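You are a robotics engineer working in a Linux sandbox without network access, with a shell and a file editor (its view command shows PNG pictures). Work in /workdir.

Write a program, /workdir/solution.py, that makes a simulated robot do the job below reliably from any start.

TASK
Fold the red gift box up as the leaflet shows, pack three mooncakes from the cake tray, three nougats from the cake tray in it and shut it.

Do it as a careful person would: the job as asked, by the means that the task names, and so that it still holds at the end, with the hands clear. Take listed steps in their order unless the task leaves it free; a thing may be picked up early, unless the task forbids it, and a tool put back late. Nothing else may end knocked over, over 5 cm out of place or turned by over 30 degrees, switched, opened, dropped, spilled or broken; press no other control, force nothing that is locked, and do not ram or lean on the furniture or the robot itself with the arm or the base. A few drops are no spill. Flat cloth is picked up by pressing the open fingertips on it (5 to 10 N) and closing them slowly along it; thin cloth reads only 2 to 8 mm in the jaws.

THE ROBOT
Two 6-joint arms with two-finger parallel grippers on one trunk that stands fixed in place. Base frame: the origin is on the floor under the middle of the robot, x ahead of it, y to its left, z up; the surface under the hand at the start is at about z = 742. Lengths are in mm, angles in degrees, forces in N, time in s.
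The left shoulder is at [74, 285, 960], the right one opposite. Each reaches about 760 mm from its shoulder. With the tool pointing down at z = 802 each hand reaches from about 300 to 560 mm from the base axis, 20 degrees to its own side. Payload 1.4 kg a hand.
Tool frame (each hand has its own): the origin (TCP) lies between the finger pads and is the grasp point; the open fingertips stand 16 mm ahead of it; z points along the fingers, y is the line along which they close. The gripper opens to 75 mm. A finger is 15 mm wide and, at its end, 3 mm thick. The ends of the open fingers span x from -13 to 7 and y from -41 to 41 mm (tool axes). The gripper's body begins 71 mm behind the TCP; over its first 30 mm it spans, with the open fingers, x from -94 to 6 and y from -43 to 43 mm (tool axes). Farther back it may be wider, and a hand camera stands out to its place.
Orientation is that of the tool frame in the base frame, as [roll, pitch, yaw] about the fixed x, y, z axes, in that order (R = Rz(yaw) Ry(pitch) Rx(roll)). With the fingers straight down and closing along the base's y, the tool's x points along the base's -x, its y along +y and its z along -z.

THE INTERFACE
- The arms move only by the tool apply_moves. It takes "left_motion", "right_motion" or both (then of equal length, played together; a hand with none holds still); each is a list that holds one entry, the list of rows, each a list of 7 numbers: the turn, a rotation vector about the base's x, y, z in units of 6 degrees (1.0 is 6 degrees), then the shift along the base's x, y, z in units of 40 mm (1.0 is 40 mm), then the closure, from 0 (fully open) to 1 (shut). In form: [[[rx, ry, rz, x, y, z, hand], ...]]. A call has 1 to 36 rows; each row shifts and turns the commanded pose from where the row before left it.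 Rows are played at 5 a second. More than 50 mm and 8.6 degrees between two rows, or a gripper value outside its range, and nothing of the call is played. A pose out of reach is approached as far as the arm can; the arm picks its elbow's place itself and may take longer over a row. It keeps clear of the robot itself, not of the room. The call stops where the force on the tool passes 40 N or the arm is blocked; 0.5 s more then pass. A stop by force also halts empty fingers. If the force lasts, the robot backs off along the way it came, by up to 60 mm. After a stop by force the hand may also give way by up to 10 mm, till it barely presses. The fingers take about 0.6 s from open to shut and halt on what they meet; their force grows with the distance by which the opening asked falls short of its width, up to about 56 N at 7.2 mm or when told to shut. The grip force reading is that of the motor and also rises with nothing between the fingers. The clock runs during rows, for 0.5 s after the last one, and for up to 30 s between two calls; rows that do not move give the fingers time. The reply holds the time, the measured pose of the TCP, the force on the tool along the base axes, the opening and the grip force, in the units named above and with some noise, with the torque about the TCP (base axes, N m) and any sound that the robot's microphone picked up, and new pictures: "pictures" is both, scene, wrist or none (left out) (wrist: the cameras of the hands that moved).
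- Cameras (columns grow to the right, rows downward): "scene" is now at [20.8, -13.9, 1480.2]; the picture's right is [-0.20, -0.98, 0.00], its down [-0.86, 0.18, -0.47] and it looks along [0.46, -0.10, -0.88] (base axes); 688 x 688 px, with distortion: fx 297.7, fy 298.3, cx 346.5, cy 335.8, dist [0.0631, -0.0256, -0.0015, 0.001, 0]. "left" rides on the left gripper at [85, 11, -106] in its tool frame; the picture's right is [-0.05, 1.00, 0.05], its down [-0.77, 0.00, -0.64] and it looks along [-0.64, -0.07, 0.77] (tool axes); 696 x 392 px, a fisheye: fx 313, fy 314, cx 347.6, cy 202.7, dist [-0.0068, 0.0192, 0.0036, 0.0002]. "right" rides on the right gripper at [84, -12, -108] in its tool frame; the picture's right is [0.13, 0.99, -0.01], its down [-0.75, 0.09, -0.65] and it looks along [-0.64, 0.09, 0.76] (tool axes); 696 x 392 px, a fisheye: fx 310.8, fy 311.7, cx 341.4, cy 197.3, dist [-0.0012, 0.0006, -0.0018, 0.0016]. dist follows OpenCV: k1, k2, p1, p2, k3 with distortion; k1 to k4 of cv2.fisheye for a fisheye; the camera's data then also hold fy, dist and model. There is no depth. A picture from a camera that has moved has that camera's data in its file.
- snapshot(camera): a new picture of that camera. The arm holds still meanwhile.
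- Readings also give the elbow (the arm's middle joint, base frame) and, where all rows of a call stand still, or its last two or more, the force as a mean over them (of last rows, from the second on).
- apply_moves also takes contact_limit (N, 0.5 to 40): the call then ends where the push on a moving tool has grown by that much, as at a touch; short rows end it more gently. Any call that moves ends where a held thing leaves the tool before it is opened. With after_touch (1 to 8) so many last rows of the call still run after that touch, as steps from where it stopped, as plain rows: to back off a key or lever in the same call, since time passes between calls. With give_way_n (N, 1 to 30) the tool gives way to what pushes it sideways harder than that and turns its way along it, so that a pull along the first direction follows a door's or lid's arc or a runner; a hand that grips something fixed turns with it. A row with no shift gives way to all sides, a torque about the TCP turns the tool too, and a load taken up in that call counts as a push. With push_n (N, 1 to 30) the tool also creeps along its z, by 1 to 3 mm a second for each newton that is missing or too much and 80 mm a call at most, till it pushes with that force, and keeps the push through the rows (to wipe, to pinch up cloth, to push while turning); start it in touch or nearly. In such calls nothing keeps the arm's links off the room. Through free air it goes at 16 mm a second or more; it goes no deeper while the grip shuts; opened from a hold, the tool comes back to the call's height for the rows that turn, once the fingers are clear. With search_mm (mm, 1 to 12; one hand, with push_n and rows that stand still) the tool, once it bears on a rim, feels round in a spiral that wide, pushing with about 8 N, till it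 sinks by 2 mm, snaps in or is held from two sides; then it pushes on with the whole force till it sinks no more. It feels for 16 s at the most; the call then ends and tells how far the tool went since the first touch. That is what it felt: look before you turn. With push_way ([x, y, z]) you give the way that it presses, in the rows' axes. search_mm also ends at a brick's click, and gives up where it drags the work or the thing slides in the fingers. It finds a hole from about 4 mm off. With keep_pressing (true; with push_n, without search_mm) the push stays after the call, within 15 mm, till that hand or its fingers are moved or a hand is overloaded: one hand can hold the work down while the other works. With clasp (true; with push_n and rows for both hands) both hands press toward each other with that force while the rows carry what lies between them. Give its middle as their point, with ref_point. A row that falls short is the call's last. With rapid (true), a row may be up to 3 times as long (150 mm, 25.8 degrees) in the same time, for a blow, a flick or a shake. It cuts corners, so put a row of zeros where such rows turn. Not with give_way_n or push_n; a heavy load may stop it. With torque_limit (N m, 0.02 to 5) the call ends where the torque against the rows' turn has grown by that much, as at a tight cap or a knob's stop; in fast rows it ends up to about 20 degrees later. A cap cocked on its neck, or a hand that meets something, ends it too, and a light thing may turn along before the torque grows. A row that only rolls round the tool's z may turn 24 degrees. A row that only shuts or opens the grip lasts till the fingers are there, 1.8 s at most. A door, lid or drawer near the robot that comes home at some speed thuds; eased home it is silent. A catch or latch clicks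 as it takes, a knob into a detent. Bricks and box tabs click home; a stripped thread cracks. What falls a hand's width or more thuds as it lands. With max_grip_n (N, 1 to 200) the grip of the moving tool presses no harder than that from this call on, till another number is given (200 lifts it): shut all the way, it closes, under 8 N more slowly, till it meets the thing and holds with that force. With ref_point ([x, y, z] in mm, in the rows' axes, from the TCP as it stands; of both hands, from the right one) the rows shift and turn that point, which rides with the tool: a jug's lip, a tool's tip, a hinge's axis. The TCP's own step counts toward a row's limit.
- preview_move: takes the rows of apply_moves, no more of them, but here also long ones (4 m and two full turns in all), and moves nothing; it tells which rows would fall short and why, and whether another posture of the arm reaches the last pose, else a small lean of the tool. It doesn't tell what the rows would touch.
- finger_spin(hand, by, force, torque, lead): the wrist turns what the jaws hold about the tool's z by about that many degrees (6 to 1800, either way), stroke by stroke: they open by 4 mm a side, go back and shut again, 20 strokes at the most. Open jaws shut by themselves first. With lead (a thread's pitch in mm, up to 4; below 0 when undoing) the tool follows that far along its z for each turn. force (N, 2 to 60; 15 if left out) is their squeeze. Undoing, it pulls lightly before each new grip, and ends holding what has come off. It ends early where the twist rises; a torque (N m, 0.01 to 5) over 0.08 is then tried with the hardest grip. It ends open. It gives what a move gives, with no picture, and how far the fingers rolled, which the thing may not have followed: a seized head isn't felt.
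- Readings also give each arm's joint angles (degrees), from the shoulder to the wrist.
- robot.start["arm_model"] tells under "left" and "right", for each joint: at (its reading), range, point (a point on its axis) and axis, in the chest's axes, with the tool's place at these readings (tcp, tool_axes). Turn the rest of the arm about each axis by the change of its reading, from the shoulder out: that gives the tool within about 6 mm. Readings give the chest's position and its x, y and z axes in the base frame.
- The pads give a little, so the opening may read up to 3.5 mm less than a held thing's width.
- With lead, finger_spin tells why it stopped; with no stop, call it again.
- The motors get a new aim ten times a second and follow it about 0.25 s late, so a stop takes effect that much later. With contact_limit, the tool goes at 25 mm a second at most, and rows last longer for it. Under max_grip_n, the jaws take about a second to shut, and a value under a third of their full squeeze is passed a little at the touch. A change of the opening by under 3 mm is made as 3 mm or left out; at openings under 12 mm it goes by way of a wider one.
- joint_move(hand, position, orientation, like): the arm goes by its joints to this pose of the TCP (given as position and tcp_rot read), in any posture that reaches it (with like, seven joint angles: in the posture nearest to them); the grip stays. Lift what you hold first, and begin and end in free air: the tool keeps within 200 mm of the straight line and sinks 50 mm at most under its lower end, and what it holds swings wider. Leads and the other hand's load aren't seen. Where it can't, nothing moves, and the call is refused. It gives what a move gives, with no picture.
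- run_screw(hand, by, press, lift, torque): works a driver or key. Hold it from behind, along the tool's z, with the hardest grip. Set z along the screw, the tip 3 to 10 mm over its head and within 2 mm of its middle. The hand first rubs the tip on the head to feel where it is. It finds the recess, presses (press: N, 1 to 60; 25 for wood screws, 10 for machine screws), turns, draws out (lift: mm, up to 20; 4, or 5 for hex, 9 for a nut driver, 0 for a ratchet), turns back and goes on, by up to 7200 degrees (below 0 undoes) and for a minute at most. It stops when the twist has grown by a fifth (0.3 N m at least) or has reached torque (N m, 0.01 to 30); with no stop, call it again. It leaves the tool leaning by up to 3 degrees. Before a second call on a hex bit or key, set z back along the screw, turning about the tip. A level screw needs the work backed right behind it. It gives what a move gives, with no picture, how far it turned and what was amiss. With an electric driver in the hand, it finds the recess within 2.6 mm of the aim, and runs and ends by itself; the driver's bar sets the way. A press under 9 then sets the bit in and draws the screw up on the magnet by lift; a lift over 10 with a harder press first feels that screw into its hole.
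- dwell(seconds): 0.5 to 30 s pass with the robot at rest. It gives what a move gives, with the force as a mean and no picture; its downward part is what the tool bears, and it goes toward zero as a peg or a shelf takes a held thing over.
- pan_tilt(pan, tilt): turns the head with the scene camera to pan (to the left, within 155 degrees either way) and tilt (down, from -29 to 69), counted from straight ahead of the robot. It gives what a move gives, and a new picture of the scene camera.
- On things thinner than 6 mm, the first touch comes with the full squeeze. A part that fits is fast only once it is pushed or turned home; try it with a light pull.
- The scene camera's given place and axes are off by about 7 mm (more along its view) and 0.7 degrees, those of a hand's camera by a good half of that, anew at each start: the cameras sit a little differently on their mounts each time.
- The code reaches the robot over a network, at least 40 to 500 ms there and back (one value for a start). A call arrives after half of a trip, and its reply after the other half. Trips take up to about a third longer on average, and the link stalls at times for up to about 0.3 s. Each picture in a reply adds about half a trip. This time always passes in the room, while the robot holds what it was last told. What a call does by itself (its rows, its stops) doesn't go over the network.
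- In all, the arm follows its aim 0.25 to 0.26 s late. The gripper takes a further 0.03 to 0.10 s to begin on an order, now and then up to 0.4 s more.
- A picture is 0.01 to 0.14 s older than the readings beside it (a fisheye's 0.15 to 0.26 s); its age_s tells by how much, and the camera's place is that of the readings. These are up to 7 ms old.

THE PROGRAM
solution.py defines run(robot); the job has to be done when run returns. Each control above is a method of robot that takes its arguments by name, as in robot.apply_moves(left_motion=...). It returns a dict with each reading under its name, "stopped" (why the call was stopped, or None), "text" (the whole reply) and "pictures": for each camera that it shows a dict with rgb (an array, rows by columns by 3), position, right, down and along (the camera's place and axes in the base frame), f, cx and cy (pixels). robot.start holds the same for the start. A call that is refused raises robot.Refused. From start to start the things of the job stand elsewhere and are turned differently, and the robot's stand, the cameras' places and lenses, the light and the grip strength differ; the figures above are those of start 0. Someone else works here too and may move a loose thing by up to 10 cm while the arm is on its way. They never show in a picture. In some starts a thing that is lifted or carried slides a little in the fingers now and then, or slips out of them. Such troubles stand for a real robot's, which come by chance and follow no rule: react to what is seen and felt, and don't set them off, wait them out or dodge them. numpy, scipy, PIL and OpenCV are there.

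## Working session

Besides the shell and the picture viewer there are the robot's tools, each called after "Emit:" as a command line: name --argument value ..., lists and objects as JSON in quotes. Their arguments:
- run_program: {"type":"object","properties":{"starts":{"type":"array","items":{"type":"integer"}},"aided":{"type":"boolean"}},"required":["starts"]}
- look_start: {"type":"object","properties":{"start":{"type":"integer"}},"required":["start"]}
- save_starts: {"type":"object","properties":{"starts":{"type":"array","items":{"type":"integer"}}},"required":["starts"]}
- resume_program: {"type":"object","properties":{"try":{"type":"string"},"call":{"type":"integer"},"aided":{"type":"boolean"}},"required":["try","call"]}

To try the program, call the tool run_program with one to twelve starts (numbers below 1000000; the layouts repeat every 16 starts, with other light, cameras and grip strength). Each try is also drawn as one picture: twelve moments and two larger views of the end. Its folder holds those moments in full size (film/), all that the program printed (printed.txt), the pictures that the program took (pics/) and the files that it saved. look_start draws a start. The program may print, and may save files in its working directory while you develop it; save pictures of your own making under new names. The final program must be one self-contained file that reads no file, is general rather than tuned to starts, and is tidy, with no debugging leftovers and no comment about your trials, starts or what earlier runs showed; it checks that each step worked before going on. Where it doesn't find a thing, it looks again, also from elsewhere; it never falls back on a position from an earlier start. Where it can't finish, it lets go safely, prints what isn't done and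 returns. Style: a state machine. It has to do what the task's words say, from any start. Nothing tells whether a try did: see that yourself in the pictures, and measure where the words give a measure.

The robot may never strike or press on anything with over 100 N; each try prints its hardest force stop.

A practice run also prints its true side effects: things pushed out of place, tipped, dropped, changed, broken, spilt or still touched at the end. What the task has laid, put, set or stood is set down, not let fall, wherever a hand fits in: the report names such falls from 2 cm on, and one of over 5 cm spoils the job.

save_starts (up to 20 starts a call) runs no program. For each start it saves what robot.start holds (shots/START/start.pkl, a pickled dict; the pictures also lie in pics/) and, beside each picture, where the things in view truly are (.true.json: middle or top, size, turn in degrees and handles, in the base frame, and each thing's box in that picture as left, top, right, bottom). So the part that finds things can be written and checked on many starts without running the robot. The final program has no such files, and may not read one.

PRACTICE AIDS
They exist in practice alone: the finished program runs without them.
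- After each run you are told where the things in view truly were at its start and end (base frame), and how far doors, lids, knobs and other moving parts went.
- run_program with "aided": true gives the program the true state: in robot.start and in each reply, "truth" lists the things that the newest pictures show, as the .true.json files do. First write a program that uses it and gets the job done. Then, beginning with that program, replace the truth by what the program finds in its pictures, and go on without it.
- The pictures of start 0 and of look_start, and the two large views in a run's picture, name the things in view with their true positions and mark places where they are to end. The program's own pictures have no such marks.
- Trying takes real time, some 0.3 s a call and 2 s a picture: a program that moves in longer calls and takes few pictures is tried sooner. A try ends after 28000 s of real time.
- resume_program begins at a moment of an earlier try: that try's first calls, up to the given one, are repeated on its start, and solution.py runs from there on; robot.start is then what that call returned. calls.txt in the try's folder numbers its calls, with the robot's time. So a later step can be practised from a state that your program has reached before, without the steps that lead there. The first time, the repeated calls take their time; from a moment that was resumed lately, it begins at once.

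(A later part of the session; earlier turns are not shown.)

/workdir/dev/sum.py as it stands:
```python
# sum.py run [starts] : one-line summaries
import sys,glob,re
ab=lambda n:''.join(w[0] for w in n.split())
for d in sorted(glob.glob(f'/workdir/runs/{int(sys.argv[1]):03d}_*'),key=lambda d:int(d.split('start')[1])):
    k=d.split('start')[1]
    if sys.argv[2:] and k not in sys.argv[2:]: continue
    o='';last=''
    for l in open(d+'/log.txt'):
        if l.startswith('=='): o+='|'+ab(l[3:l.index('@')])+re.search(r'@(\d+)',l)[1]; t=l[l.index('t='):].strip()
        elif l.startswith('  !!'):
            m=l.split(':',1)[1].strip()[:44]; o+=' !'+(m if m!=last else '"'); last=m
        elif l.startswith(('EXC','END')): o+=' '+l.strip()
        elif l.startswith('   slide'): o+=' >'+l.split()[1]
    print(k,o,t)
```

Emit:
run_program --starts '[48,49,50,51,54,55,56,57,60,61,62,66]' --aided true

```text
start 48: the program ran to its end; ended at 1642 s after 656 calls; force stops 0; side effects: none; picture: runs/100_start48/film.png
truly, at the start (base frame, mm): red gift box middle [425.0, 126.0, 744.0], turned -20.0 degrees; mooncake middle [471.0, -344.0, 756.0], turned 10.0 degrees; red gift box inside top [425.0, 128.0, 745.0], turned -20.0 degrees; mooncake middle [358.0, -272.0, 756.0], turned 133.0 degrees; mooncake middle [450.0, -170.0, 756.0], turned 145.0 degrees; nougat middle [388.0, -363.0, 756.0], turned 123.0 degrees; nougat middle [361.0, -186.0, 756.0], turned -17.0 degrees; nougat middle [459.0, -262.0, 756.0], turned 31.0 degrees; red gift box left front ear middle [265.0, 66.0, 744.0], turned to -0.0 degrees (shut 90.0, open 0.0); red gift box inner wall middle [364.0, -35.0, 744.0], turned to -0.0 degrees (shut 90.0, open 0.0); red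 gift box wall top middle [375.0, -8.0, 744.0], turned to -0.0 degrees (shut 90.0, open 0.0); red gift box front wall middle [385.0, 20.0, 744.0], turned to -0.0 degrees (shut 90.0, open 0.0); red gift box left side middle [305.0, 171.0, 744.0], turned to 0.0 degrees (shut 90.0, open 0.0); cake tray middle [414.0, -260.0, 749.0], turned -167.0 degrees; red gift box right front ear middle [505.0, -24.0, 744.0], turned to 0.0 degrees (shut 90.0, open 0.0); red gift box right side middle [545.0, 81.0, 744.0], turned to 0.0 degrees (shut 90.0, open 0.0)
truly, at the end (base frame, mm): 
truly, parts that move: red gift box left front ear turns from 90 (shut) to 0 (open) degrees: -0 at the start, -3.6 to 131.9 on the way, 89.6 at the end; red gift box inner wall turns from 90 (shut) to 0 (open) degrees: -0 at the start, -0.8 to 120.9 on the way, 98 at the end; red gift box wall top turns from 90 (shut) to 0 (open) degrees: -0 at the start, -0.8 to 81.3 on the way, 81.1 at the end; red gift box front wall turns from 90 (shut) to 0 (open) degrees: -0 at the start, -0 to 94.4 on the way, 89.5 at the end; red gift box left side turns from 90 (shut) to 0 (open) degrees: 0 at the start, 0 to 136.4 on the way, 89.5 at the end; red gift box right front ear turns from 90 (shut) to 0 (open) degrees: 0 at the start, -2 to 154.7 on the way, 89.6 at the end; red gift box right side turns from 90 (shut) to 0 (open) degrees: 0 at the start, 0 to 135.4 on the way, 89.5 at the end; red gift box left back ear turns from 90 (shut) to 0 (open) degrees: 0 at the start, -3.6 to 143.7 on the way, 89.5 at the end

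start 49: the program ran to its end; ended at 1661 s after 783 calls; force stops 0; side effects: none; picture: runs/100_start49/film.png
truly, at the start (base frame, mm): red gift box middle [413.0, 233.0, 745.0], turned 19.0 degrees; mooncake middle [613.0, -84.0, 757.0], turned -177.0 degrees; red gift box inside top [412.0, 234.0, 746.0], turned 19.0 degrees; mooncake middle [491.0, -69.0, 757.0], turned 30.0 degrees; mooncake middle [554.0, -17.0, 757.0], turned -10.0 degrees; nougat middle [530.0, -161.0, 757.0], turned -153.0 degrees; nougat middle [466.0, -217.0, 757.0], turned 30.0 degrees; nougat middle [429.0, -140.0, 757.0], turned -101.0 degrees; red gift box left side middle [291.0, 192.0, 745.0], turned to 0.0 degrees (shut 90.0, open 0.0); red gift box left front ear middle [328.0, 85.0, 745.0], turned to -0.0 degrees (shut 90.0, open 0.0); red gift box front wall middle [449.0, 125.0, 745.0], turned to -0.0 degrees (shut 90.0, open 0.0); red gift box wall top middle [459.0, 97.0, 745.0], turned to -0.0 degrees (shut 90.0, open 0.0); red gift box left back ear middle [256.0, 298.0, 745.0], turned to 0.0 degrees (shut 90.0, open 0.0); red gift box inner wall middle [468.0, 69.0, 745.0], turned to -0.0 degrees (shut 90.0, open 0.0); red gift box back wall middle [377.0, 340.0, 745.0], turned to -0.0 degrees (shut 90.0, open 0.0); cake tray middle [517.0, -118.0, 749.0], turned -49.0 degrees
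truly, at the end (base frame, mm): 
truly, parts that move: red gift box left side turns from 90 (shut) to 0 (open) degrees: 0 at the start, 0 to 133 on the way, 89.7 at the end; red gift box left front ear turns from 90 (shut) to 0 (open) degrees: -0 at the start, -0 to 144.2 on the way, 89.6 at the end; red gift box front wall turns from 90 (shut) to 0 (open) degrees: -0 at the start, -0 to 94.2 on the way, 89.5 at the end; red gift box wall top turns from 90 (shut) to 0 (open) degrees: -0 at the start, -0.5 to 84 on the way, 83.5 at the end; red gift box left back ear turns from 90 (shut) to 0 (open) degrees: 0 at the start, 0 to 140.3 on the way, 89.5 at the end; red gift box inner wall turns from 90 (shut) to 0 (open) degrees: -0 at the start, -0.8 to 121.8 on the way, 95.7 at the end; red gift box back wall turns from 90 (shut) to 0 (open) degrees: -0 at the start, -0.1 to 87.9 on the way, 87.8 at the end; red gift box lid flap turns from 90 (shut) to 0 (open) degrees: -0 at the start, -0 to 141.5 on the way, 85.3 at the end

start 50: the program ran to its end; ended at 2146 s after 921 calls; force stops 1, the hardest at 46 N; side effects: gift tray was pushed out of place; picture: runs/100_start50/film.png
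truly, at the start (base frame, mm): red gift box middle [455.0, 239.0, 738.0], turned 15.0 degrees; mooncake middle [534.0, -30.0, 751.0], turned 173.0 degrees; red gift box inside top [455.0, 241.0, 740.0], turned 15.0 degrees; mooncake middle [472.0, -66.0, 751.0], turned 29.0 degrees; mooncake middle [390.0, -114.0, 751.0], turned 65.0 degrees; nougat middle [563.0, -131.0, 752.0], turned -143.0 degrees; nougat middle [435.0, -199.0, 752.0], turned -169.0 degrees; nougat middle [496.0, -143.0, 752.0], turned -146.0 degrees; cake tray middle [484.0, -113.0, 743.0], turned -62.0 degrees; red gift box left front ear middle [361.0, 98.0, 738.0], turned to -0.0 degrees (shut 90.0, open 0.0); red gift box left side middle [332.0, 206.0, 738.0], turned to 0.0 degrees (shut 90.0, open 0.0); red gift box left back ear middle [303.0, 315.0, 738.0], turned to 0.0 degrees (shut 90.0, open 0.0); red gift box front wall middle [485.0, 130.0, 738.0], turned to -0.0 degrees (shut 90.0, open 0.0); red gift box wall top middle [492.0, 101.0, 738.0], turned to -0.0 degrees (shut 90.0, open 0.0); red gift box inner wall middle [500.0, 73.0, 738.0], turned to -0.0 degrees (shut 90.0, open 0.0); red gift box back wall middle [426.0, 349.0, 738.0], turned to -0.0 degrees (shut 90.0, open 0.0)
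truly, at the end (base frame, mm): red gift box middle [398.0, -29.0, 738.0], turned -7.0 degrees; mooncake middle [457.0, -16.0, 749.0], turned -8.0 degrees; red gift box inside top [399.0, -28.0, 740.0], turned -7.0 degrees; mooncake middle [402.0, 10.0, 749.0], turned 84.0 degrees; mooncake middle [338.0, -12.0, 749.0], turned 92.0 degrees; nougat middle [443.0, -61.0, 750.0], turned 172.0 degrees; nougat middle [398.0, -52.0, 750.0], turned -97.0 degrees; nougat middle [346.0, -58.0, 750.0], turned -88.0 degrees
truly, parts that move: red gift box left front ear turns from 90 (shut) to 0 (open) degrees: -0 at the start, -0 to 136.8 on the way, 74.3 at the end; red gift box left side turns from 90 (shut) to 0 (open) degrees: 0 at the start, 0 to 132.2 on the way, 75.3 at the end; red gift box left back ear turns from 90 (shut) to 0 (open) degrees: 0 at the start, 0 to 137.6 on the way, 84.8 at the end; red gift box front wall turns from 90 (shut) to 0 (open) degrees: -0 at the start, -0 to 92.8 on the way, 25.1 at the end; red gift box wall top turns from 90 (shut) to 0 (open) degrees: -0 at the start, -0.5 to 77.4 on the way, 39.6 at the end; red gift box inner wall turns from 90 (shut) to 0 (open) degrees: -0 at the start, -1.1 to 119.9 on the way, 67.7 at the end; red gift box back wall turns from 90 (shut) to 0 (open) degrees: -0 at the start, -0 to 85.4 on the way, 85.4 at the end; red gift box left lid wing turns from 90 (shut) to 0 (open) degrees: 0 at the start, 0 to 152.8 on the way, 66.2 at the end

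start 51: the program ran to its end; ended at 1599 s after 860 calls; force stops 0; side effects: none; picture: runs/100_start51/film.png
truly, at the start (base frame, mm): red gift box middle [457.0, 242.0, 741.0], turned 30.0 degrees; mooncake middle [629.0, -216.0, 753.0], turned -156.0 degrees; red gift box inside top [457.0, 244.0, 743.0], turned 30.0 degrees; mooncake middle [628.0, -144.0, 753.0], turned -178.0 degrees; mooncake middle [621.0, -47.0, 753.0], turned 128.0 degrees; nougat middle [542.0, -139.0, 753.0], turned 7.0 degrees; nougat middle [548.0, -207.0, 753.0], turned -143.0 degrees; nougat middle [541.0, -35.0, 753.0], turned 8.0 degrees; red gift box left side middle [347.0, 177.0, 741.0], turned to 0.0 degrees (shut 90.0, open 0.0); red gift box left front ear middle [404.0, 80.0, 741.0], turned to -0.0 degrees (shut 90.0, open 0.0); red gift box left back ear middle [290.0, 275.0, 741.0], turned to 0.0 degrees (shut 90.0, open 0.0); red gift box front wall middle [515.0, 144.0, 741.0], turned to -0.0 degrees (shut 90.0, open 0.0); red gift box wall top middle [530.0, 119.0, 741.0], turned to -0.0 degrees (shut 90.0, open 0.0); red gift box inner wall middle [545.0, 93.0, 741.0], turned to 0.0 degrees (shut 90.0, open 0.0); red gift box back wall middle [400.0, 340.0, 741.0], turned to -0.0 degrees (shut 90.0, open 0.0); red gift box left lid wing middle [242.0, 377.0, 741.0], turned to 0.0 degrees (shut 90.0, open 0.0)
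truly, at the end (base frame, mm): 
truly, parts that move: red gift box left side turns from 90 (shut) to 0 (open) degrees: 0 at the start, 0 to 136 on the way, 89.7 at the end; red gift box left front ear turns from 90 (shut) to 0 (open) degrees: -0 at the start, -3.1 to 141.6 on the way, 89.6 at the end; red gift box left back ear turns from 90 (shut) to 0 (open) degrees: 0 at the start, -3 to 139.6 on the way, 89.5 at the end; red gift box front wall turns from 90 (shut) to 0 (open) degrees: -0 at the start, -2.7 to 91.8 on the way, 89.6 at the end; red gift box wall top turns from 90 (shut) to 0 (open) degrees: -0 at the start, -0.3 to 80.3 on the way, 79.9 at the end; red gift box inner wall turns from 90 (shut) to 0 (open) degrees: 0 at the start, -0.2 to 122.4 on the way, 99.2 at the end; red gift box back wall turns from 90 (shut) to 0 (open) degrees: -0 at the start, -0.1 to 88.4 on the way, 87.8 at the end; red gift box left lid wing turns from 90 (shut) to 0 (open) degrees: 0 at the start, 0 to 152.4 on the way, 90.2 at the end

start 54: the program ran to its end; ended at 1411 s after 666 calls; force stops 0; side effects: none; picture: runs/100_start54/film.png
truly, at the start (base frame, mm): red gift box middle [367.0, 220.0, 734.0], turned -1.0 degrees; mooncake middle [359.0, -197.0, 746.0], turned 176.0 degrees; red gift box inside top [367.0, 221.0, 735.0], turned -1.0 degrees; mooncake middle [436.0, -98.0, 746.0], turned 90.0 degrees; mooncake middle [449.0, -197.0, 746.0], turned -92.0 degrees; nougat middle [523.0, -215.0, 747.0], turned -173.0 degrees; nougat middle [347.0, -113.0, 747.0], turned -169.0 degrees; nougat middle [534.0, -131.0, 747.0], turned -40.0 degrees; red gift box front wall middle [365.0, 106.0, 734.0], turned to -0.0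 degrees (shut 90.0, open 0.0); red gift box wall top middle [364.0, 76.0, 734.0], turned to -0.0 degrees (shut 90.0, open 0.0); red gift box left front ear middle [237.0, 109.0, 734.0], turned to -0.0 degrees (shut 90.0, open 0.0); red gift box inner wall middle [364.0, 47.0, 734.0], turned to -0.0 degrees (shut 90.0, open 0.0); red gift box left side middle [239.0, 222.0, 734.0], turned to 0.0 degrees (shut 90.0, open 0.0); cake tray middle [437.0, -159.0, 739.0], turned -96.0 degrees; red gift box right front ear middle [493.0, 105.0, 734.0], turned to 0.0 degrees (shut 90.0, open 0.0); red gift box right side middle [495.0, 217.0, 734.0], turned to 0.0 degrees (shut 90.0, open 0.0)
truly, at the end (base frame, mm): 
truly, parts that move: red gift box front wall turns from 90 (shut) to 0 (open) degrees: -0 at the start, -0 to 94.7 on the way, 89.6 at the end; red gift box wall top turns from 90 (shut) to 0 (open) degrees: -0 at the start, -0.1 to 79.7 on the way, 79.3 at the end; red gift box left front ear turns from 90 (shut) to 0 (open) degrees: -0 at the start, -2.3 to 137.8 on the way, 89.6 at the end; red gift box inner wall turns from 90 (shut) to 0 (open) degrees: -0 at the start, -0.1 to 110.5 on the way, 99.8 at the end; red gift box left side turns from 90 (shut) to 0 (open) degrees: 0 at the start, 0 to 135.6 on the way, 89.6 at the end; red gift box right front ear turns from 90 (shut) to 0 (open) degrees: 0 at the start, -2.2 to 140.4 on the way, 82.2 at the end; red gift box right side turns from 90 (shut) to 0 (open) degrees: 0 at the start, 0 to 135.5 on the way, 89.6 at the end; red gift box left lid wing turns from 90 (shut) to 0 (open) degrees: 0 at the start, 0 to 156.1 on the way, 92.6 at the end

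start 55: the program ran to its end; ended at 1722 s after 861 calls; force stops 0; side effects: none; picture: runs/100_start55/film.png
truly, at the start (base frame, mm): red gift box middle [498.0, 117.0, 735.0], turned 17.0 degrees; mooncake middle [427.0, -273.0, 748.0], turned 32.0 degrees; red gift box inside top [498.0, 119.0, 736.0], turned 17.0 degrees; mooncake middle [536.0, -274.0, 748.0], turned 154.0 degrees; mooncake middle [471.0, -342.0, 748.0], turned 57.0 degrees; nougat middle [334.0, -332.0, 748.0], turned -15.0 degrees; nougat middle [482.0, -217.0, 748.0], turned -35.0 degrees; nougat middle [392.0, -404.0, 748.0], turned -10.0 degrees; red gift box left side middle [376.0, 79.0, 735.0], turned to 0.0 degrees (shut 90.0, open 0.0); red gift box left front ear middle [409.0, -28.0, 735.0], turned to -0.0 degrees (shut 90.0, open 0.0); red gift box left back ear middle [343.0, 187.0, 735.0], turned to 0.0 degrees (shut 90.0, open 0.0); cake tray middle [434.0, -308.0, 740.0], turned -51.0 degrees; red gift box front wall middle [532.0, 9.0, 735.0], turned to -0.0 degrees (shut 90.0, open 0.0); red gift box left lid wing middle [319.0, 297.0, 735.0], turned to 0.0 degrees (shut 90.0, open 0.0); red gift box wall top middle [541.0, -19.0, 735.0], turned to -0.0 degrees (shut 90.0, open 0.0); red gift box back wall middle [465.0, 226.0, 735.0], turned to -0.0 degrees (shut 90.0, open 0.0)
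truly, at the end (base frame, mm): 
truly, parts that move: red gift box left side turns from 90 (shut) to 0 (open) degrees: 0 at the start, 0 to 136.1 on the way, 89.5 at the end; red gift box left front ear turns from 90 (shut) to 0 (open) degrees: -0 at the start, -3.3 to 135.3 on the way, 89.6 at the end; red gift box left back ear turns from 90 (shut) to 0 (open) degrees: 0 at the start, -3.2 to 141.3 on the way, 89.5 at the end; red gift box front wall turns from 90 (shut) to 0 (open) degrees: -0 at the start, -0 to 91.7 on the way, 89.5 at the end; red gift box left lid wing turns from 90 (shut) to 0 (open) degrees: 0 at the start, 0 to 154.7 on the way, 91.7 at the end; red gift box wall top turns from 90 (shut) to 0 (open) degrees: -0 at the start, -0.8 to 81.3 on the way, 81.1 at the end; red gift box back wall turns from 90 (shut) to 0 (open) degrees: -0 at the start, -0.1 to 87.5 on the way, 87.5 at the end; red gift box lid turns from 90 (shut) to 0 (open) degrees: -0 at the start, -5.8 to 92.1 on the way, 91.4 at the end

start 56: the program ran to its end; ended at 1861 s after 804 calls; force stops 0; side effects: none; picture: runs/100_start56/film.png
truly, at the start (base frame, mm): red gift box middle [284.0, 386.0, 743.0], turned 5.0 degrees; mooncake middle [400.0, -37.0, 756.0], turned 130.0 degrees; red gift box inside top [283.0, 388.0, 744.0], turned 5.0 degrees; mooncake middle [338.0, -94.0, 756.0], turned -64.0 degrees; mooncake middle [419.0, 53.0, 756.0], turned 132.0 degrees; nougat middle [351.0, 23.0, 755.0], turned -23.0 degrees; nougat middle [470.0, -23.0, 755.0], turned 133.0 degrees; nougat middle [277.0, -24.0, 755.0], turned 50.0 degrees; red gift box front wall middle [293.0, 273.0, 743.0], turned to -0.0 degrees (shut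 90.0, open 0.0); red gift box wall top middle [296.0, 243.0, 743.0], turned to -0.0 degrees (shut 90.0, open 0.0); red gift box inner wall middle [298.0, 214.0, 743.0], turned to -0.0 degrees (shut 90.0, open 0.0); red gift box right front ear middle [421.0, 285.0, 743.0], turned to 0.0 degrees (shut 90.0, open 0.0); red gift box right side middle [411.0, 397.0, 743.0], turned to 0.0 degrees (shut 90.0, open 0.0); red gift box left front ear middle [165.0, 263.0, 743.0], turned to -0.0 degrees (shut 90.0, open 0.0); red gift box left side middle [156.0, 375.0, 743.0], turned to 0.0 degrees (shut 90.0, open 0.0); red gift box back wall middle [274.0, 499.0, 743.0], turned to -0.0 degrees (shut 90.0, open 0.0)
truly, at the end (base frame, mm): red gift box left back ear middle [301.0, 319.0, 770.0], turned to 89.5 degrees (shut 90.0, open 0.0); red gift box back wall middle [373.0, 327.0, 770.0], turned to 87.8 degrees (shut 90.0, open 0.0)
truly, parts that move: red gift box front wall turns from 90 (shut) to 0 (open) degrees: -0 at the start, -0 to 91.8 on the way, 89.6 at the end; red gift box wall top turns from 90 (shut) to 0 (open) degrees: -0 at the start, -0 to 85.8 on the way, 79.1 at the end; red gift box inner wall turns from 90 (shut) to 0 (open) degrees: -0 at the start, -0.8 to 122.7 on the way, 100 at the end; red gift box right front ear turns from 90 (shut) to 0 (open) degrees: 0 at the start, -0.2 to 139 on the way, 89.9 at the end; red gift box right side turns from 90 (shut) to 0 (open) degrees: 0 at the start, 0 to 134.2 on the way, 89.7 at the end; red gift box left front ear turns from 90 (shut) to 0 (open) degrees: -0 at the start, -1.9 to 140 on the way, 89.6 at the end; red gift box left side turns from 90 (shut) to 0 (open) degrees: 0 at the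 start, 0 to 135.3 on the way, 89.7 at the end; red gift box back wall turns from 90 (shut) to 0 (open) degrees: -0 at the start, -0.1 to 89.8 on the way, 87.8 at the end

start 57: the program ran to its end; ended at 1625 s after 753 calls; force stops 1, the hardest at 52 N; side effects: none; picture: runs/100_start57/film.png
truly, at the start (base frame, mm): red gift box middle [445.0, 306.0, 733.0], turned 6.0 degrees; mooncake middle [436.0, -98.0, 746.0], turned 127.0 degrees; red gift box inside top [445.0, 308.0, 735.0], turned 6.0 degrees; mooncake middle [357.0, -121.0, 746.0], turned -44.0 degrees; mooncake middle [509.0, -75.0, 746.0], turned 124.0 degrees; nougat middle [409.0, 7.0, 747.0], turned 69.0 degrees; nougat middle [342.0, -28.0, 747.0], turned 80.0 degrees; nougat middle [520.0, 20.0, 747.0], turned -72.0 degrees; red gift box left front ear middle [329.0, 182.0, 733.0], turned to -0.0 degrees (shut 90.0, open 0.0); red gift box left side middle [318.0, 294.0, 733.0], turned to 0.0 degrees (shut 90.0, open 0.0); red gift box front wall middle [456.0, 194.0, 733.0], turned to -0.0 degrees (shut 90.0, open 0.0); red gift box wall top middle [459.0, 164.0, 733.0], turned to -0.0 degrees (shut 90.0, open 0.0); red gift box inner wall middle [462.0, 135.0, 733.0], turned to 0.0 degrees (shut 90.0, open 0.0); red gift box left back ear middle [307.0, 406.0, 733.0], turned to 0.0 degrees (shut 90.0, open 0.0); red gift box back wall middle [434.0, 419.0, 733.0], turned to -0.0 degrees (shut 90.0, open 0.0); red gift box right front ear middle [584.0, 207.0, 733.0], turned to -0.0 degrees (shut 90.0, open 0.0)
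truly, at the end (base frame, mm): 
truly, parts that move: red gift box left front ear turns from 90 (shut) to 0 (open) degrees: -0 at the start, -5.2 to 139.2 on the way, 89.6 at the end; red gift box left side turns from 90 (shut) to 0 (open) degrees: 0 at the start, 0 to 137.1 on the way, 89.7 at the end; red gift box front wall turns from 90 (shut) to 0 (open) degrees: -0 at the start, -0 to 91.9 on the way, 89.6 at the end; red gift box wall top turns from 90 (shut) to 0 (open) degrees: -0 at the start, -0 to 80.2 on the way, 77.5 at the end; red gift box inner wall turns from 90 (shut) to 0 (open) degrees: 0 at the start, -1.1 to 121.9 on the way, 101.6 at the end; red gift box left back ear turns from 90 (shut) to 0 (open) degrees: 0 at the start, -5.1 to 140 on the way, 89.5 at the end; red gift box back wall turns from 90 (shut) to 0 (open) degrees: -0 at the start, -0.1 to 88.2 on the way, 87.6 at the end; red gift box right front ear turns from 90 (shut) to 0 (open) degrees: -0 at the start, -2.8 to 134.8 on the way, 78.9 at the end

start 60: the program ran to its end; ended at 1499 s after 688 calls; force stops 0; side effects: none; picture: runs/100_start60/film.png
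truly, at the start (base frame, mm): red gift box middle [447.0, 215.0, 738.0], turned -32.0 degrees; mooncake middle [342.0, -143.0, 751.0], turned 85.0 degrees; red gift box inside top [448.0, 216.0, 739.0], turned -32.0 degrees; mooncake middle [339.0, -335.0, 751.0], turned -158.0 degrees; mooncake middle [272.0, -193.0, 751.0], turned 94.0 degrees; nougat middle [383.0, -219.0, 750.0], turned 90.0 degrees; nougat middle [296.0, -254.0, 750.0], turned 10.0 degrees; nougat middle [430.0, -295.0, 750.0], turned 28.0 degrees; red gift box inner wall middle [356.0, 68.0, 738.0], turned to 0.0 degrees (shut 90.0, open 0.0); cake tray middle [339.0, -241.0, 743.0], turned -147.0 degrees; red gift box wall top middle [372.0, 93.0, 738.0], turned to -0.0 degrees (shut 90.0, open 0.0); red gift box front wall middle [387.0, 118.0, 738.0], turned to -0.0 degrees (shut 90.0, open 0.0); red gift box left front ear middle [279.0, 186.0, 738.0], turned to -0.0 degrees (shut 90.0, open 0.0); red gift box right front ear middle [497.0, 52.0, 738.0], turned to -0.0 degrees (shut 90.0, open 0.0); red gift box left side middle [338.0, 282.0, 738.0], turned to 0.0 degrees (shut 90.0, open 0.0); red gift box right side middle [556.0, 147.0, 738.0], turned to 0.0 degrees (shut 90.0, open 0.0)
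truly, at the end (base frame, mm): 
truly, parts that move: red gift box inner wall turns from 90 (shut) to 0 (open) degrees: 0 at the start, -0.3 to 122.1 on the way, 97.2 at the end; red gift box wall top turns from 90 (shut) to 0 (open) degrees: -0 at the start, -0.5 to 82.3 on the way, 81.9 at the end; red gift box front wall turns from 90 (shut) to 0 (open) degrees: -0 at the start, -0 to 93.4 on the way, 89.5 at the end; red gift box left front ear turns from 90 (shut) to 0 (open) degrees: -0 at the start, -3.7 to 134 on the way, 89.6 at the end; red gift box right front ear turns from 90 (shut) to 0 (open) degrees: -0 at the start, -1.8 to 147.9 on the way, 89.6 at the end; red gift box left side turns from 90 (shut) to 0 (open) degrees: 0 at the start, 0 to 136.4 on the way, 89.7 at the end; red gift box right side turns from 90 (shut) to 0 (open) degrees: 0 at the start, 0 to 135.2 on the way, 89.7 at the end; red gift box left back ear turns from 90 (shut) to 0 (open) degrees: 0 at the start, -3.7 to 145.9 on the way, 89.5 at the end

start 61: the program ran to its end; ended at 1501 s after 575 calls; force stops 1, the hardest at 42 N; side effects: gift on the floor; gift tray was pushed out of place; picture: runs/100_start61/film.png
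truly, at the start (base frame, mm): red gift box middle [337.0, 107.0, 747.0], turned -4.0 degrees; mooncake middle [420.0, -296.0, 759.0], turned 152.0 degrees; red gift box inside top [337.0, 109.0, 748.0], turned -4.0 degrees; mooncake middle [400.0, -202.0, 759.0], turned 96.0 degrees; mooncake middle [360.0, -268.0, 759.0], turned -112.0 degrees; nougat middle [518.0, -353.0, 758.0], turned 167.0 degrees; nougat middle [482.0, -230.0, 758.0], turned -148.0 degrees; nougat middle [545.0, -259.0, 758.0], turned 141.0 degrees; red gift box front wall middle [328.0, -6.0, 747.0], turned to -0.0 degrees (shut 90.0, open 0.0); red gift box left front ear middle [200.0, 5.0, 747.0], turned to -0.0 degrees (shut 90.0, open 0.0); red gift box wall top middle [326.0, -35.0, 747.0], turned to -0.0 degrees (shut 90.0, open 0.0); red gift box inner wall middle [324.0, -65.0, 747.0], turned to -0.0 degrees (shut 90.0, open 0.0); red gift box left side middle [209.0, 117.0, 747.0], turned to 0.0 degrees (shut 90.0, open 0.0); red gift box right front ear middle [456.0, -15.0, 747.0], turned to 0.0 degrees (shut 90.0, open 0.0); red gift box right side middle [464.0, 98.0, 747.0], turned to 0.0 degrees (shut 90.0, open 0.0); red gift box back wall middle [345.0, 220.0, 747.0], turned to -0.0 degrees (shut 90.0, open 0.0)
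truly, at the end (base frame, mm): red gift box middle [272.0, -720.0, 7.0], turned -91.0 degrees; mooncake middle [409.0, -394.0, 759.0], turned 152.0 degrees; red gift box inside top [274.0, -721.0, 8.0], turned -91.0 degrees; mooncake middle [388.0, -300.0, 759.0], turned 96.0 degrees; mooncake middle [348.0, -367.0, 759.0], turned -112.0 degrees; nougat middle [506.0, -451.0, 758.0], turned 167.0 degrees; nougat middle [470.0, -327.0, 758.0], turned -148.0 degrees; nougat middle [534.0, -357.0, 758.0], turned 141.0 degrees
truly, parts that move: red gift box front wall turns from 90 (shut) to 0 (open) degrees: -0 at the start, -0 to 91.9 on the way, 88.9 at the end; red gift box left front ear turns from 90 (shut) to 0 (open) degrees: -0 at the start, -1.9 to 143 on the way, 89.5 at the end; red gift box wall top turns from 90 (shut) to 0 (open) degrees: -0 at the start, -0 to 91 on the way, 78 at the end; red gift box inner wall turns from 90 (shut) to 0 (open) degrees: -0 at the start, -1 to 90.6 on the way, 90.6 at the end; red gift box left side turns from 90 (shut) to 0 (open) degrees: 0 at the start, 0 to 135.3 on the way, 88.5 at the end; red gift box right front ear turns from 90 (shut) to 0 (open) degrees: 0 at the start, -1.3 to 158.1 on the way, 89.5 at the end; red gift box right side turns from 90 (shut) to 0 (open) degrees: 0 at the start, 0 to 134.9 on the way, 88.5 at the end; red gift box back wall turns from 90 (shut) to 0 (open) degrees: -0 at the start, -3.3 to 0.1 on the way, -3.3 at the end

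start 62: the program ran to its end; ended at 1315 s after 653 calls; force stops 0; side effects: none; picture: runs/100_start62/film.png
truly, at the start (base frame, mm): red gift box middle [384.0, 240.0, 733.0], turned -180.0 degrees; mooncake middle [379.0, -302.0, 746.0], turned -159.0 degrees; red gift box inside top [384.0, 238.0, 735.0], turned -180.0 degrees; mooncake middle [326.0, -172.0, 746.0], turned 82.0 degrees; mooncake middle [401.0, -233.0, 746.0], turned 178.0 degrees; nougat middle [293.0, -277.0, 745.0], turned 106.0 degrees; nougat middle [491.0, -281.0, 745.0], turned -2.0 degrees; nougat middle [445.0, -352.0, 745.0], turned 173.0 degrees; red gift box right lid wing middle [267.0, 15.0, 733.0], turned to 0.0 degrees (shut 90.0, open 0.0); cake tray middle [398.0, -263.0, 737.0], turned -116.0 degrees; red gift box lid middle [385.0, 18.0, 733.0], turned to 0.0 degrees (shut 90.0, open 0.0); red gift box lid flap middle [385.0, -85.0, 733.0], turned to -0.0 degrees (shut 90.0, open 0.0); red gift box right back ear middle [257.0, 127.0, 733.0], turned to 0.0 degrees (shut 90.0, open 0.0); red gift box back wall middle [385.0, 126.0, 733.0], turned to -0.0 degrees (shut 90.0, open 0.0); red gift box left lid wing middle [502.0, 15.0, 733.0], turned to 0.0 degrees (shut 90.0, open 0.0); red gift box right side middle [256.0, 239.0, 733.0], turned to 0.0 degrees (shut 90.0, open 0.0)
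truly, at the end (base frame, mm): red gift box middle [394.0, 2.0, 733.0], turned -169.0 degrees
truly, parts that move: red gift box right lid wing turns from 90 (shut) to 0 (open) degrees: 0 at the start, 0 to 155.5 on the way, 92.3 at the end; red gift box lid turns from 90 (shut) to 0 (open) degrees: 0 at the start, -6 to 92.2 on the way, 89.8 at the end; red gift box lid flap turns from 90 (shut) to 0 (open) degrees: -0 at the start, -0 to 141.7 on the way, 89.4 at the end; red gift box right back ear turns from 90 (shut) to 0 (open) degrees: 0 at the start, -4.3 to 152.5 on the way, 89.4 at the end; red gift box back wall turns from 90 (shut) to 0 (open) degrees: -0 at the start, -0 to 87.4 on the way, 87.4 at the end; red gift box left lid wing turns from 90 (shut) to 0 (open) degrees: 0 at the start, 0 to 154.6 on the way, 91.8 at the end; red gift box right side turns from 90 (shut) to 0 (open) degrees: 0 at the start, 0 to 136.7 on the way, 89.5 at the end; red gift box right front ear turns from 90 (shut) to 0 (open) degrees: -0 at the start, -4.3 to 137.5 on the way, 89.6 at the end

start 66: the program ran to its end; ended at 1965 s after 894 calls; force stops 2, the hardest at 45 N; side effects: none; picture: runs/100_start66/film.png
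truly, at the start (base frame, mm): red gift box middle [455.0, 239.0, 738.0], turned 15.0 degrees; mooncake middle [534.0, -30.0, 751.0], turned 173.0 degrees; red gift box inside top [455.0, 241.0, 740.0], turned 15.0 degrees; mooncake middle [472.0, -66.0, 751.0], turned 29.0 degrees; mooncake middle [390.0, -114.0, 751.0], turned 65.0 degrees; nougat middle [563.0, -131.0, 752.0], turned -143.0 degrees; nougat middle [435.0, -199.0, 752.0], turned -169.0 degrees; nougat middle [496.0, -143.0, 752.0], turned -146.0 degrees; red gift box left side middle [332.0, 206.0, 738.0], turned to 0.0 degrees (shut 90.0, open 0.0); red gift box left front ear middle [361.0, 98.0, 738.0], turned to -0.0 degrees (shut 90.0, open 0.0); red gift box left back ear middle [303.0, 315.0, 738.0], turned to 0.0 degrees (shut 90.0, open 0.0); red gift box front wall middle [485.0, 130.0, 738.0], turned to -0.0 degrees (shut 90.0, open 0.0); red gift box wall top middle [492.0, 101.0, 738.0], turned to -0.0 degrees (shut 90.0, open 0.0); red gift box inner wall middle [500.0, 73.0, 738.0], turned to -0.0 degrees (shut 90.0, open 0.0); red gift box back wall middle [426.0, 349.0, 738.0], turned to -0.0 degrees (shut 90.0, open 0.0); red gift box left lid wing middle [284.0, 426.0, 738.0], turned to 0.0 degrees (shut 90.0, open 0.0)
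truly, at the end (base frame, mm): 
truly, parts that move: red gift box left side turns from 90 (shut) to 0 (open) degrees: 0 at the start, 0 to 136.2 on the way, 89.7 at the end; red gift box left front ear turns from 90 (shut) to 0 (open) degrees: -0 at the start, -3.3 to 135.7 on the way, 89.6 at the end; red gift box left back ear turns from 90 (shut) to 0 (open) degrees: 0 at the start, -3.3 to 138.7 on the way, 89.5 at the end; red gift box front wall turns from 90 (shut) to 0 (open) degrees: -0 at the start, -1.7 to 93.5 on the way, 89.5 at the end; red gift box wall top turns from 90 (shut) to 0 (open) degrees: -0 at the start, -0.7 to 84.4 on the way, 82.9 at the end; red gift box inner wall turns from 90 (shut) to 0 (open) degrees: -0 at the start, -0.7 to 119.9 on the way, 96.3 at the end; red gift box back wall turns from 90 (shut) to 0 (open) degrees: -0 at the start, -0.1 to 88.8 on the way, 87.8 at the end; red gift box left lid wing turns from 90 (shut) to 0 (open) degrees: 0 at the start, 0 to 158.9 on the way, 94.3 at the end
```

```bash
cd /workdir; python dev/sum.py 100 | sed -E 's/\|(tc|pc)[0-9]+/./g' | cut -c1-900
```

```text
48 |fb27|ft30|ct44|rs75|rs105 >(360,0,-25)|rs151|te171|te191|te212|te232|rf259|rf290|rf334 >(340,-60,-26)|cl376 >(420,60,15)|cl421|cl453 >(400,30,-15)|rb493|fc496............|sl632|cb635|rt649|rt651|cl655 END done|e656 t=1642 cpu=209
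49 |fb27|ft30|ct50|rs81 >(460,30,19)|rs127 >(340,60,20)|rs171 >(420,0,19)|te205|te226|te245 >(400,0,19)|te278|rf313 >(360,0,0)|rf363|rf409 >(360,-60,-15)|cl454 >(400,-30,-0)|cl504|cl535 >(400,30,-1)|rb572|fc575............|sl732|cb755|cb758|rt776|rt778|cl782 END done|e783 t=1660 cpu=175
50 |fb27|ft30|ct49 >(460,0,16)|rs99 >(380,30,13)|rs149 >(420,0,12)|te185|te206|te227|te247 >(380,-30,13)|rf297 !stopped in row 1 (right hand): the force on |rf337|r344 >(460,-60,17)|cl398|cl433|cl466 >(400,30,-15)|rb507|fc510...|sc555...|sc600...|sc646......|sl742 !the box is not where it was|sl745|r752 !the lid has caught on something|sl779|r786 !the box is not where it was|sl789|r796 !the fingertips found nothing to bear on|sl812|r819 !"|sl835 !the box does not look as expected|r842|r851 !the fingertips found nothing to bear on|sl867|r874 !"|sl890|r897 !"|sl913|r920 END stuck !shut lid, clear box, return tray, check lid|e921 t=2146 cpu=301
51 |fb27|ft30|ct47 >(460,60,30)|rs101|rs134|te156|te179|te200 >(420,30,-0) >(420,30,9)|te248|te267|rf300 >(420,30,-15) >(420,30,-0)|rf396 >(480,-60,15)|cl451|cl487|cl521 >(420,30,-15)|rb560 >(440,-30,-9)|fc579 !the fingers did not close on the cake.|r595.|sc622.|sc648............|sl810|cb831|cb834|rt853|rt855|cl859 END done|e860 t=1599 cpu=139
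54 |fb27|ft30|ct47 >(400,30,-0)|rs93 >(340,180,2)|rs136 >(400,30,3)|te171|te191|te211|te231|rf262|rf312 >(380,-90,-1)|cl353 >(360,-60,-1)|cl399|cl427 >(400,0,-3)|rb466|fc469............|sl620|cb638|cb641|rt659|rt661|cl665 END done|e666 t=1411 cpu=205
55 |fb27|ft30|ct47|rs79 >(440,0,18)|rs128 >(360,0,-15) >(360,-30,-6)|rs192|rs222 >(420,30,-7)|te258|te279|te300|te320|rf353 >(360,-30,-8)|rf399|rf453 >(460,-60,15) !the fingertips found nothing to bear on|cl485 !a hand fell short of its goal|r489|r498 !"|cl506|r513|cl551|cl580|cl614 >(400,0,-15)|rb653|fc656...|fc681.|sc707..........|sl834|cb837|rt854|rt856|cl860 END done|e861 t=1722 cpu=230
56 |fb27|ft30|ct47 >(360,90,5) >(380,60,15) >(380,90,7)|rs121 >(340,90,8)|rs167 >(380,90,8)|te202|te223|te244|te264|rf296 >(360,60,6)|rf352 >(400,-30,8)|cl395|cl424 >(400,-30,8)|cl468|cl502|cl532 >(380,0,-0) >(380,30,3) >(380,60,4)|rb602|fc605............|sl755|cb777|cb780|rt797|rt799|cl803 END done|e804 t=1861 cpu=371
57 |fb27|ft30|ct49 >(460,0,6)|rs94|rs122 >(360,180,1)|rs169 >(440,0,6)|te208|te229|te249|te268 >(360,0,7)|rf315 !stopped in row 1 (right hand): the force on |rf354|r361|rf394 >(480,-90,10)|cl437 >(420,-30,13)|cl485|cl518 >(400,0,-15)|rb558|fc561............|sl706|cb725|cb728|rt746|rt748|cl752 END done|e753 t=1624 cpu=205
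60 |fb27|ft30|ct47|rs77|rs108 >(320,30,-36)|rs158|te177|te197 >(440,0,-15)|te234|te254|rf286|rf326 >(380,-90,-22)|cl371 >(400,-30,-0)|cl419|cl451 >(400,0,-3)|rb489|fc492............|sl641|cb661|cb664|rt681|rt683|cl687 END done|e688 t=1499 cpu=220
61 |fb27|ft30|ct45|ct60 >(380,0,-3)|rs103 >(320,0,-6)|rs147 >(420,0,15)|te183|te203|te224 >(360,0,10)|te258|te278|rf308 !a hand fell short of its goal|rf399 !"|r403 !the box does not look as expected|r412 !"|r421 !"|r430 !"|r439 !"|r448 !"|r457 !"|r466 !"|r475 !"|r484 !"|r493 !"|r502 !"|r511 !"|r520 !"|r529 !"|r538 !"|r547 !"|r556 !"|r565 !"|r574 END stuck !roll front, crease lid, raise back, find cak|e575 t=1501 cpu=360
62 |fb27|ft30 !the tray is not in sight|ct43|r50|ct70|rs105 >(420,90,165)|rs150|te170|te189|te209|te231|rf261|rf325|cl359|cl390|cl422 >(400,30,-165) >(400,0,-169)|rb477|fc480............|sl625|cb628|rt646|rt648|cl652 END done|e653 t=1315 cpu=160
66 |fb27|ft30|ct48 >(480,0,16) >(400,0,11)|rs113 >(400,150,9)|rs161|te181|te202|te224 >(420,-30,13)|te259|te278 >(400,0,15)|te312|te331|te350 >(380,-30,-15)|te386|rf418 !stopped in row 1 (right hand): the force on |rf472|r479 !stopped in row 2 (right hand): the force on |rf515|r522 >(440,-60,15)|cl573|cl604|cl635 >(400,0,-15) !a hand fell short of its goal|rb675 !"|r679|r688|fc691............|sl844|cb865|cb868|rt887|rt889|cl893 END done|e894 t=1965 cpu=206
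```

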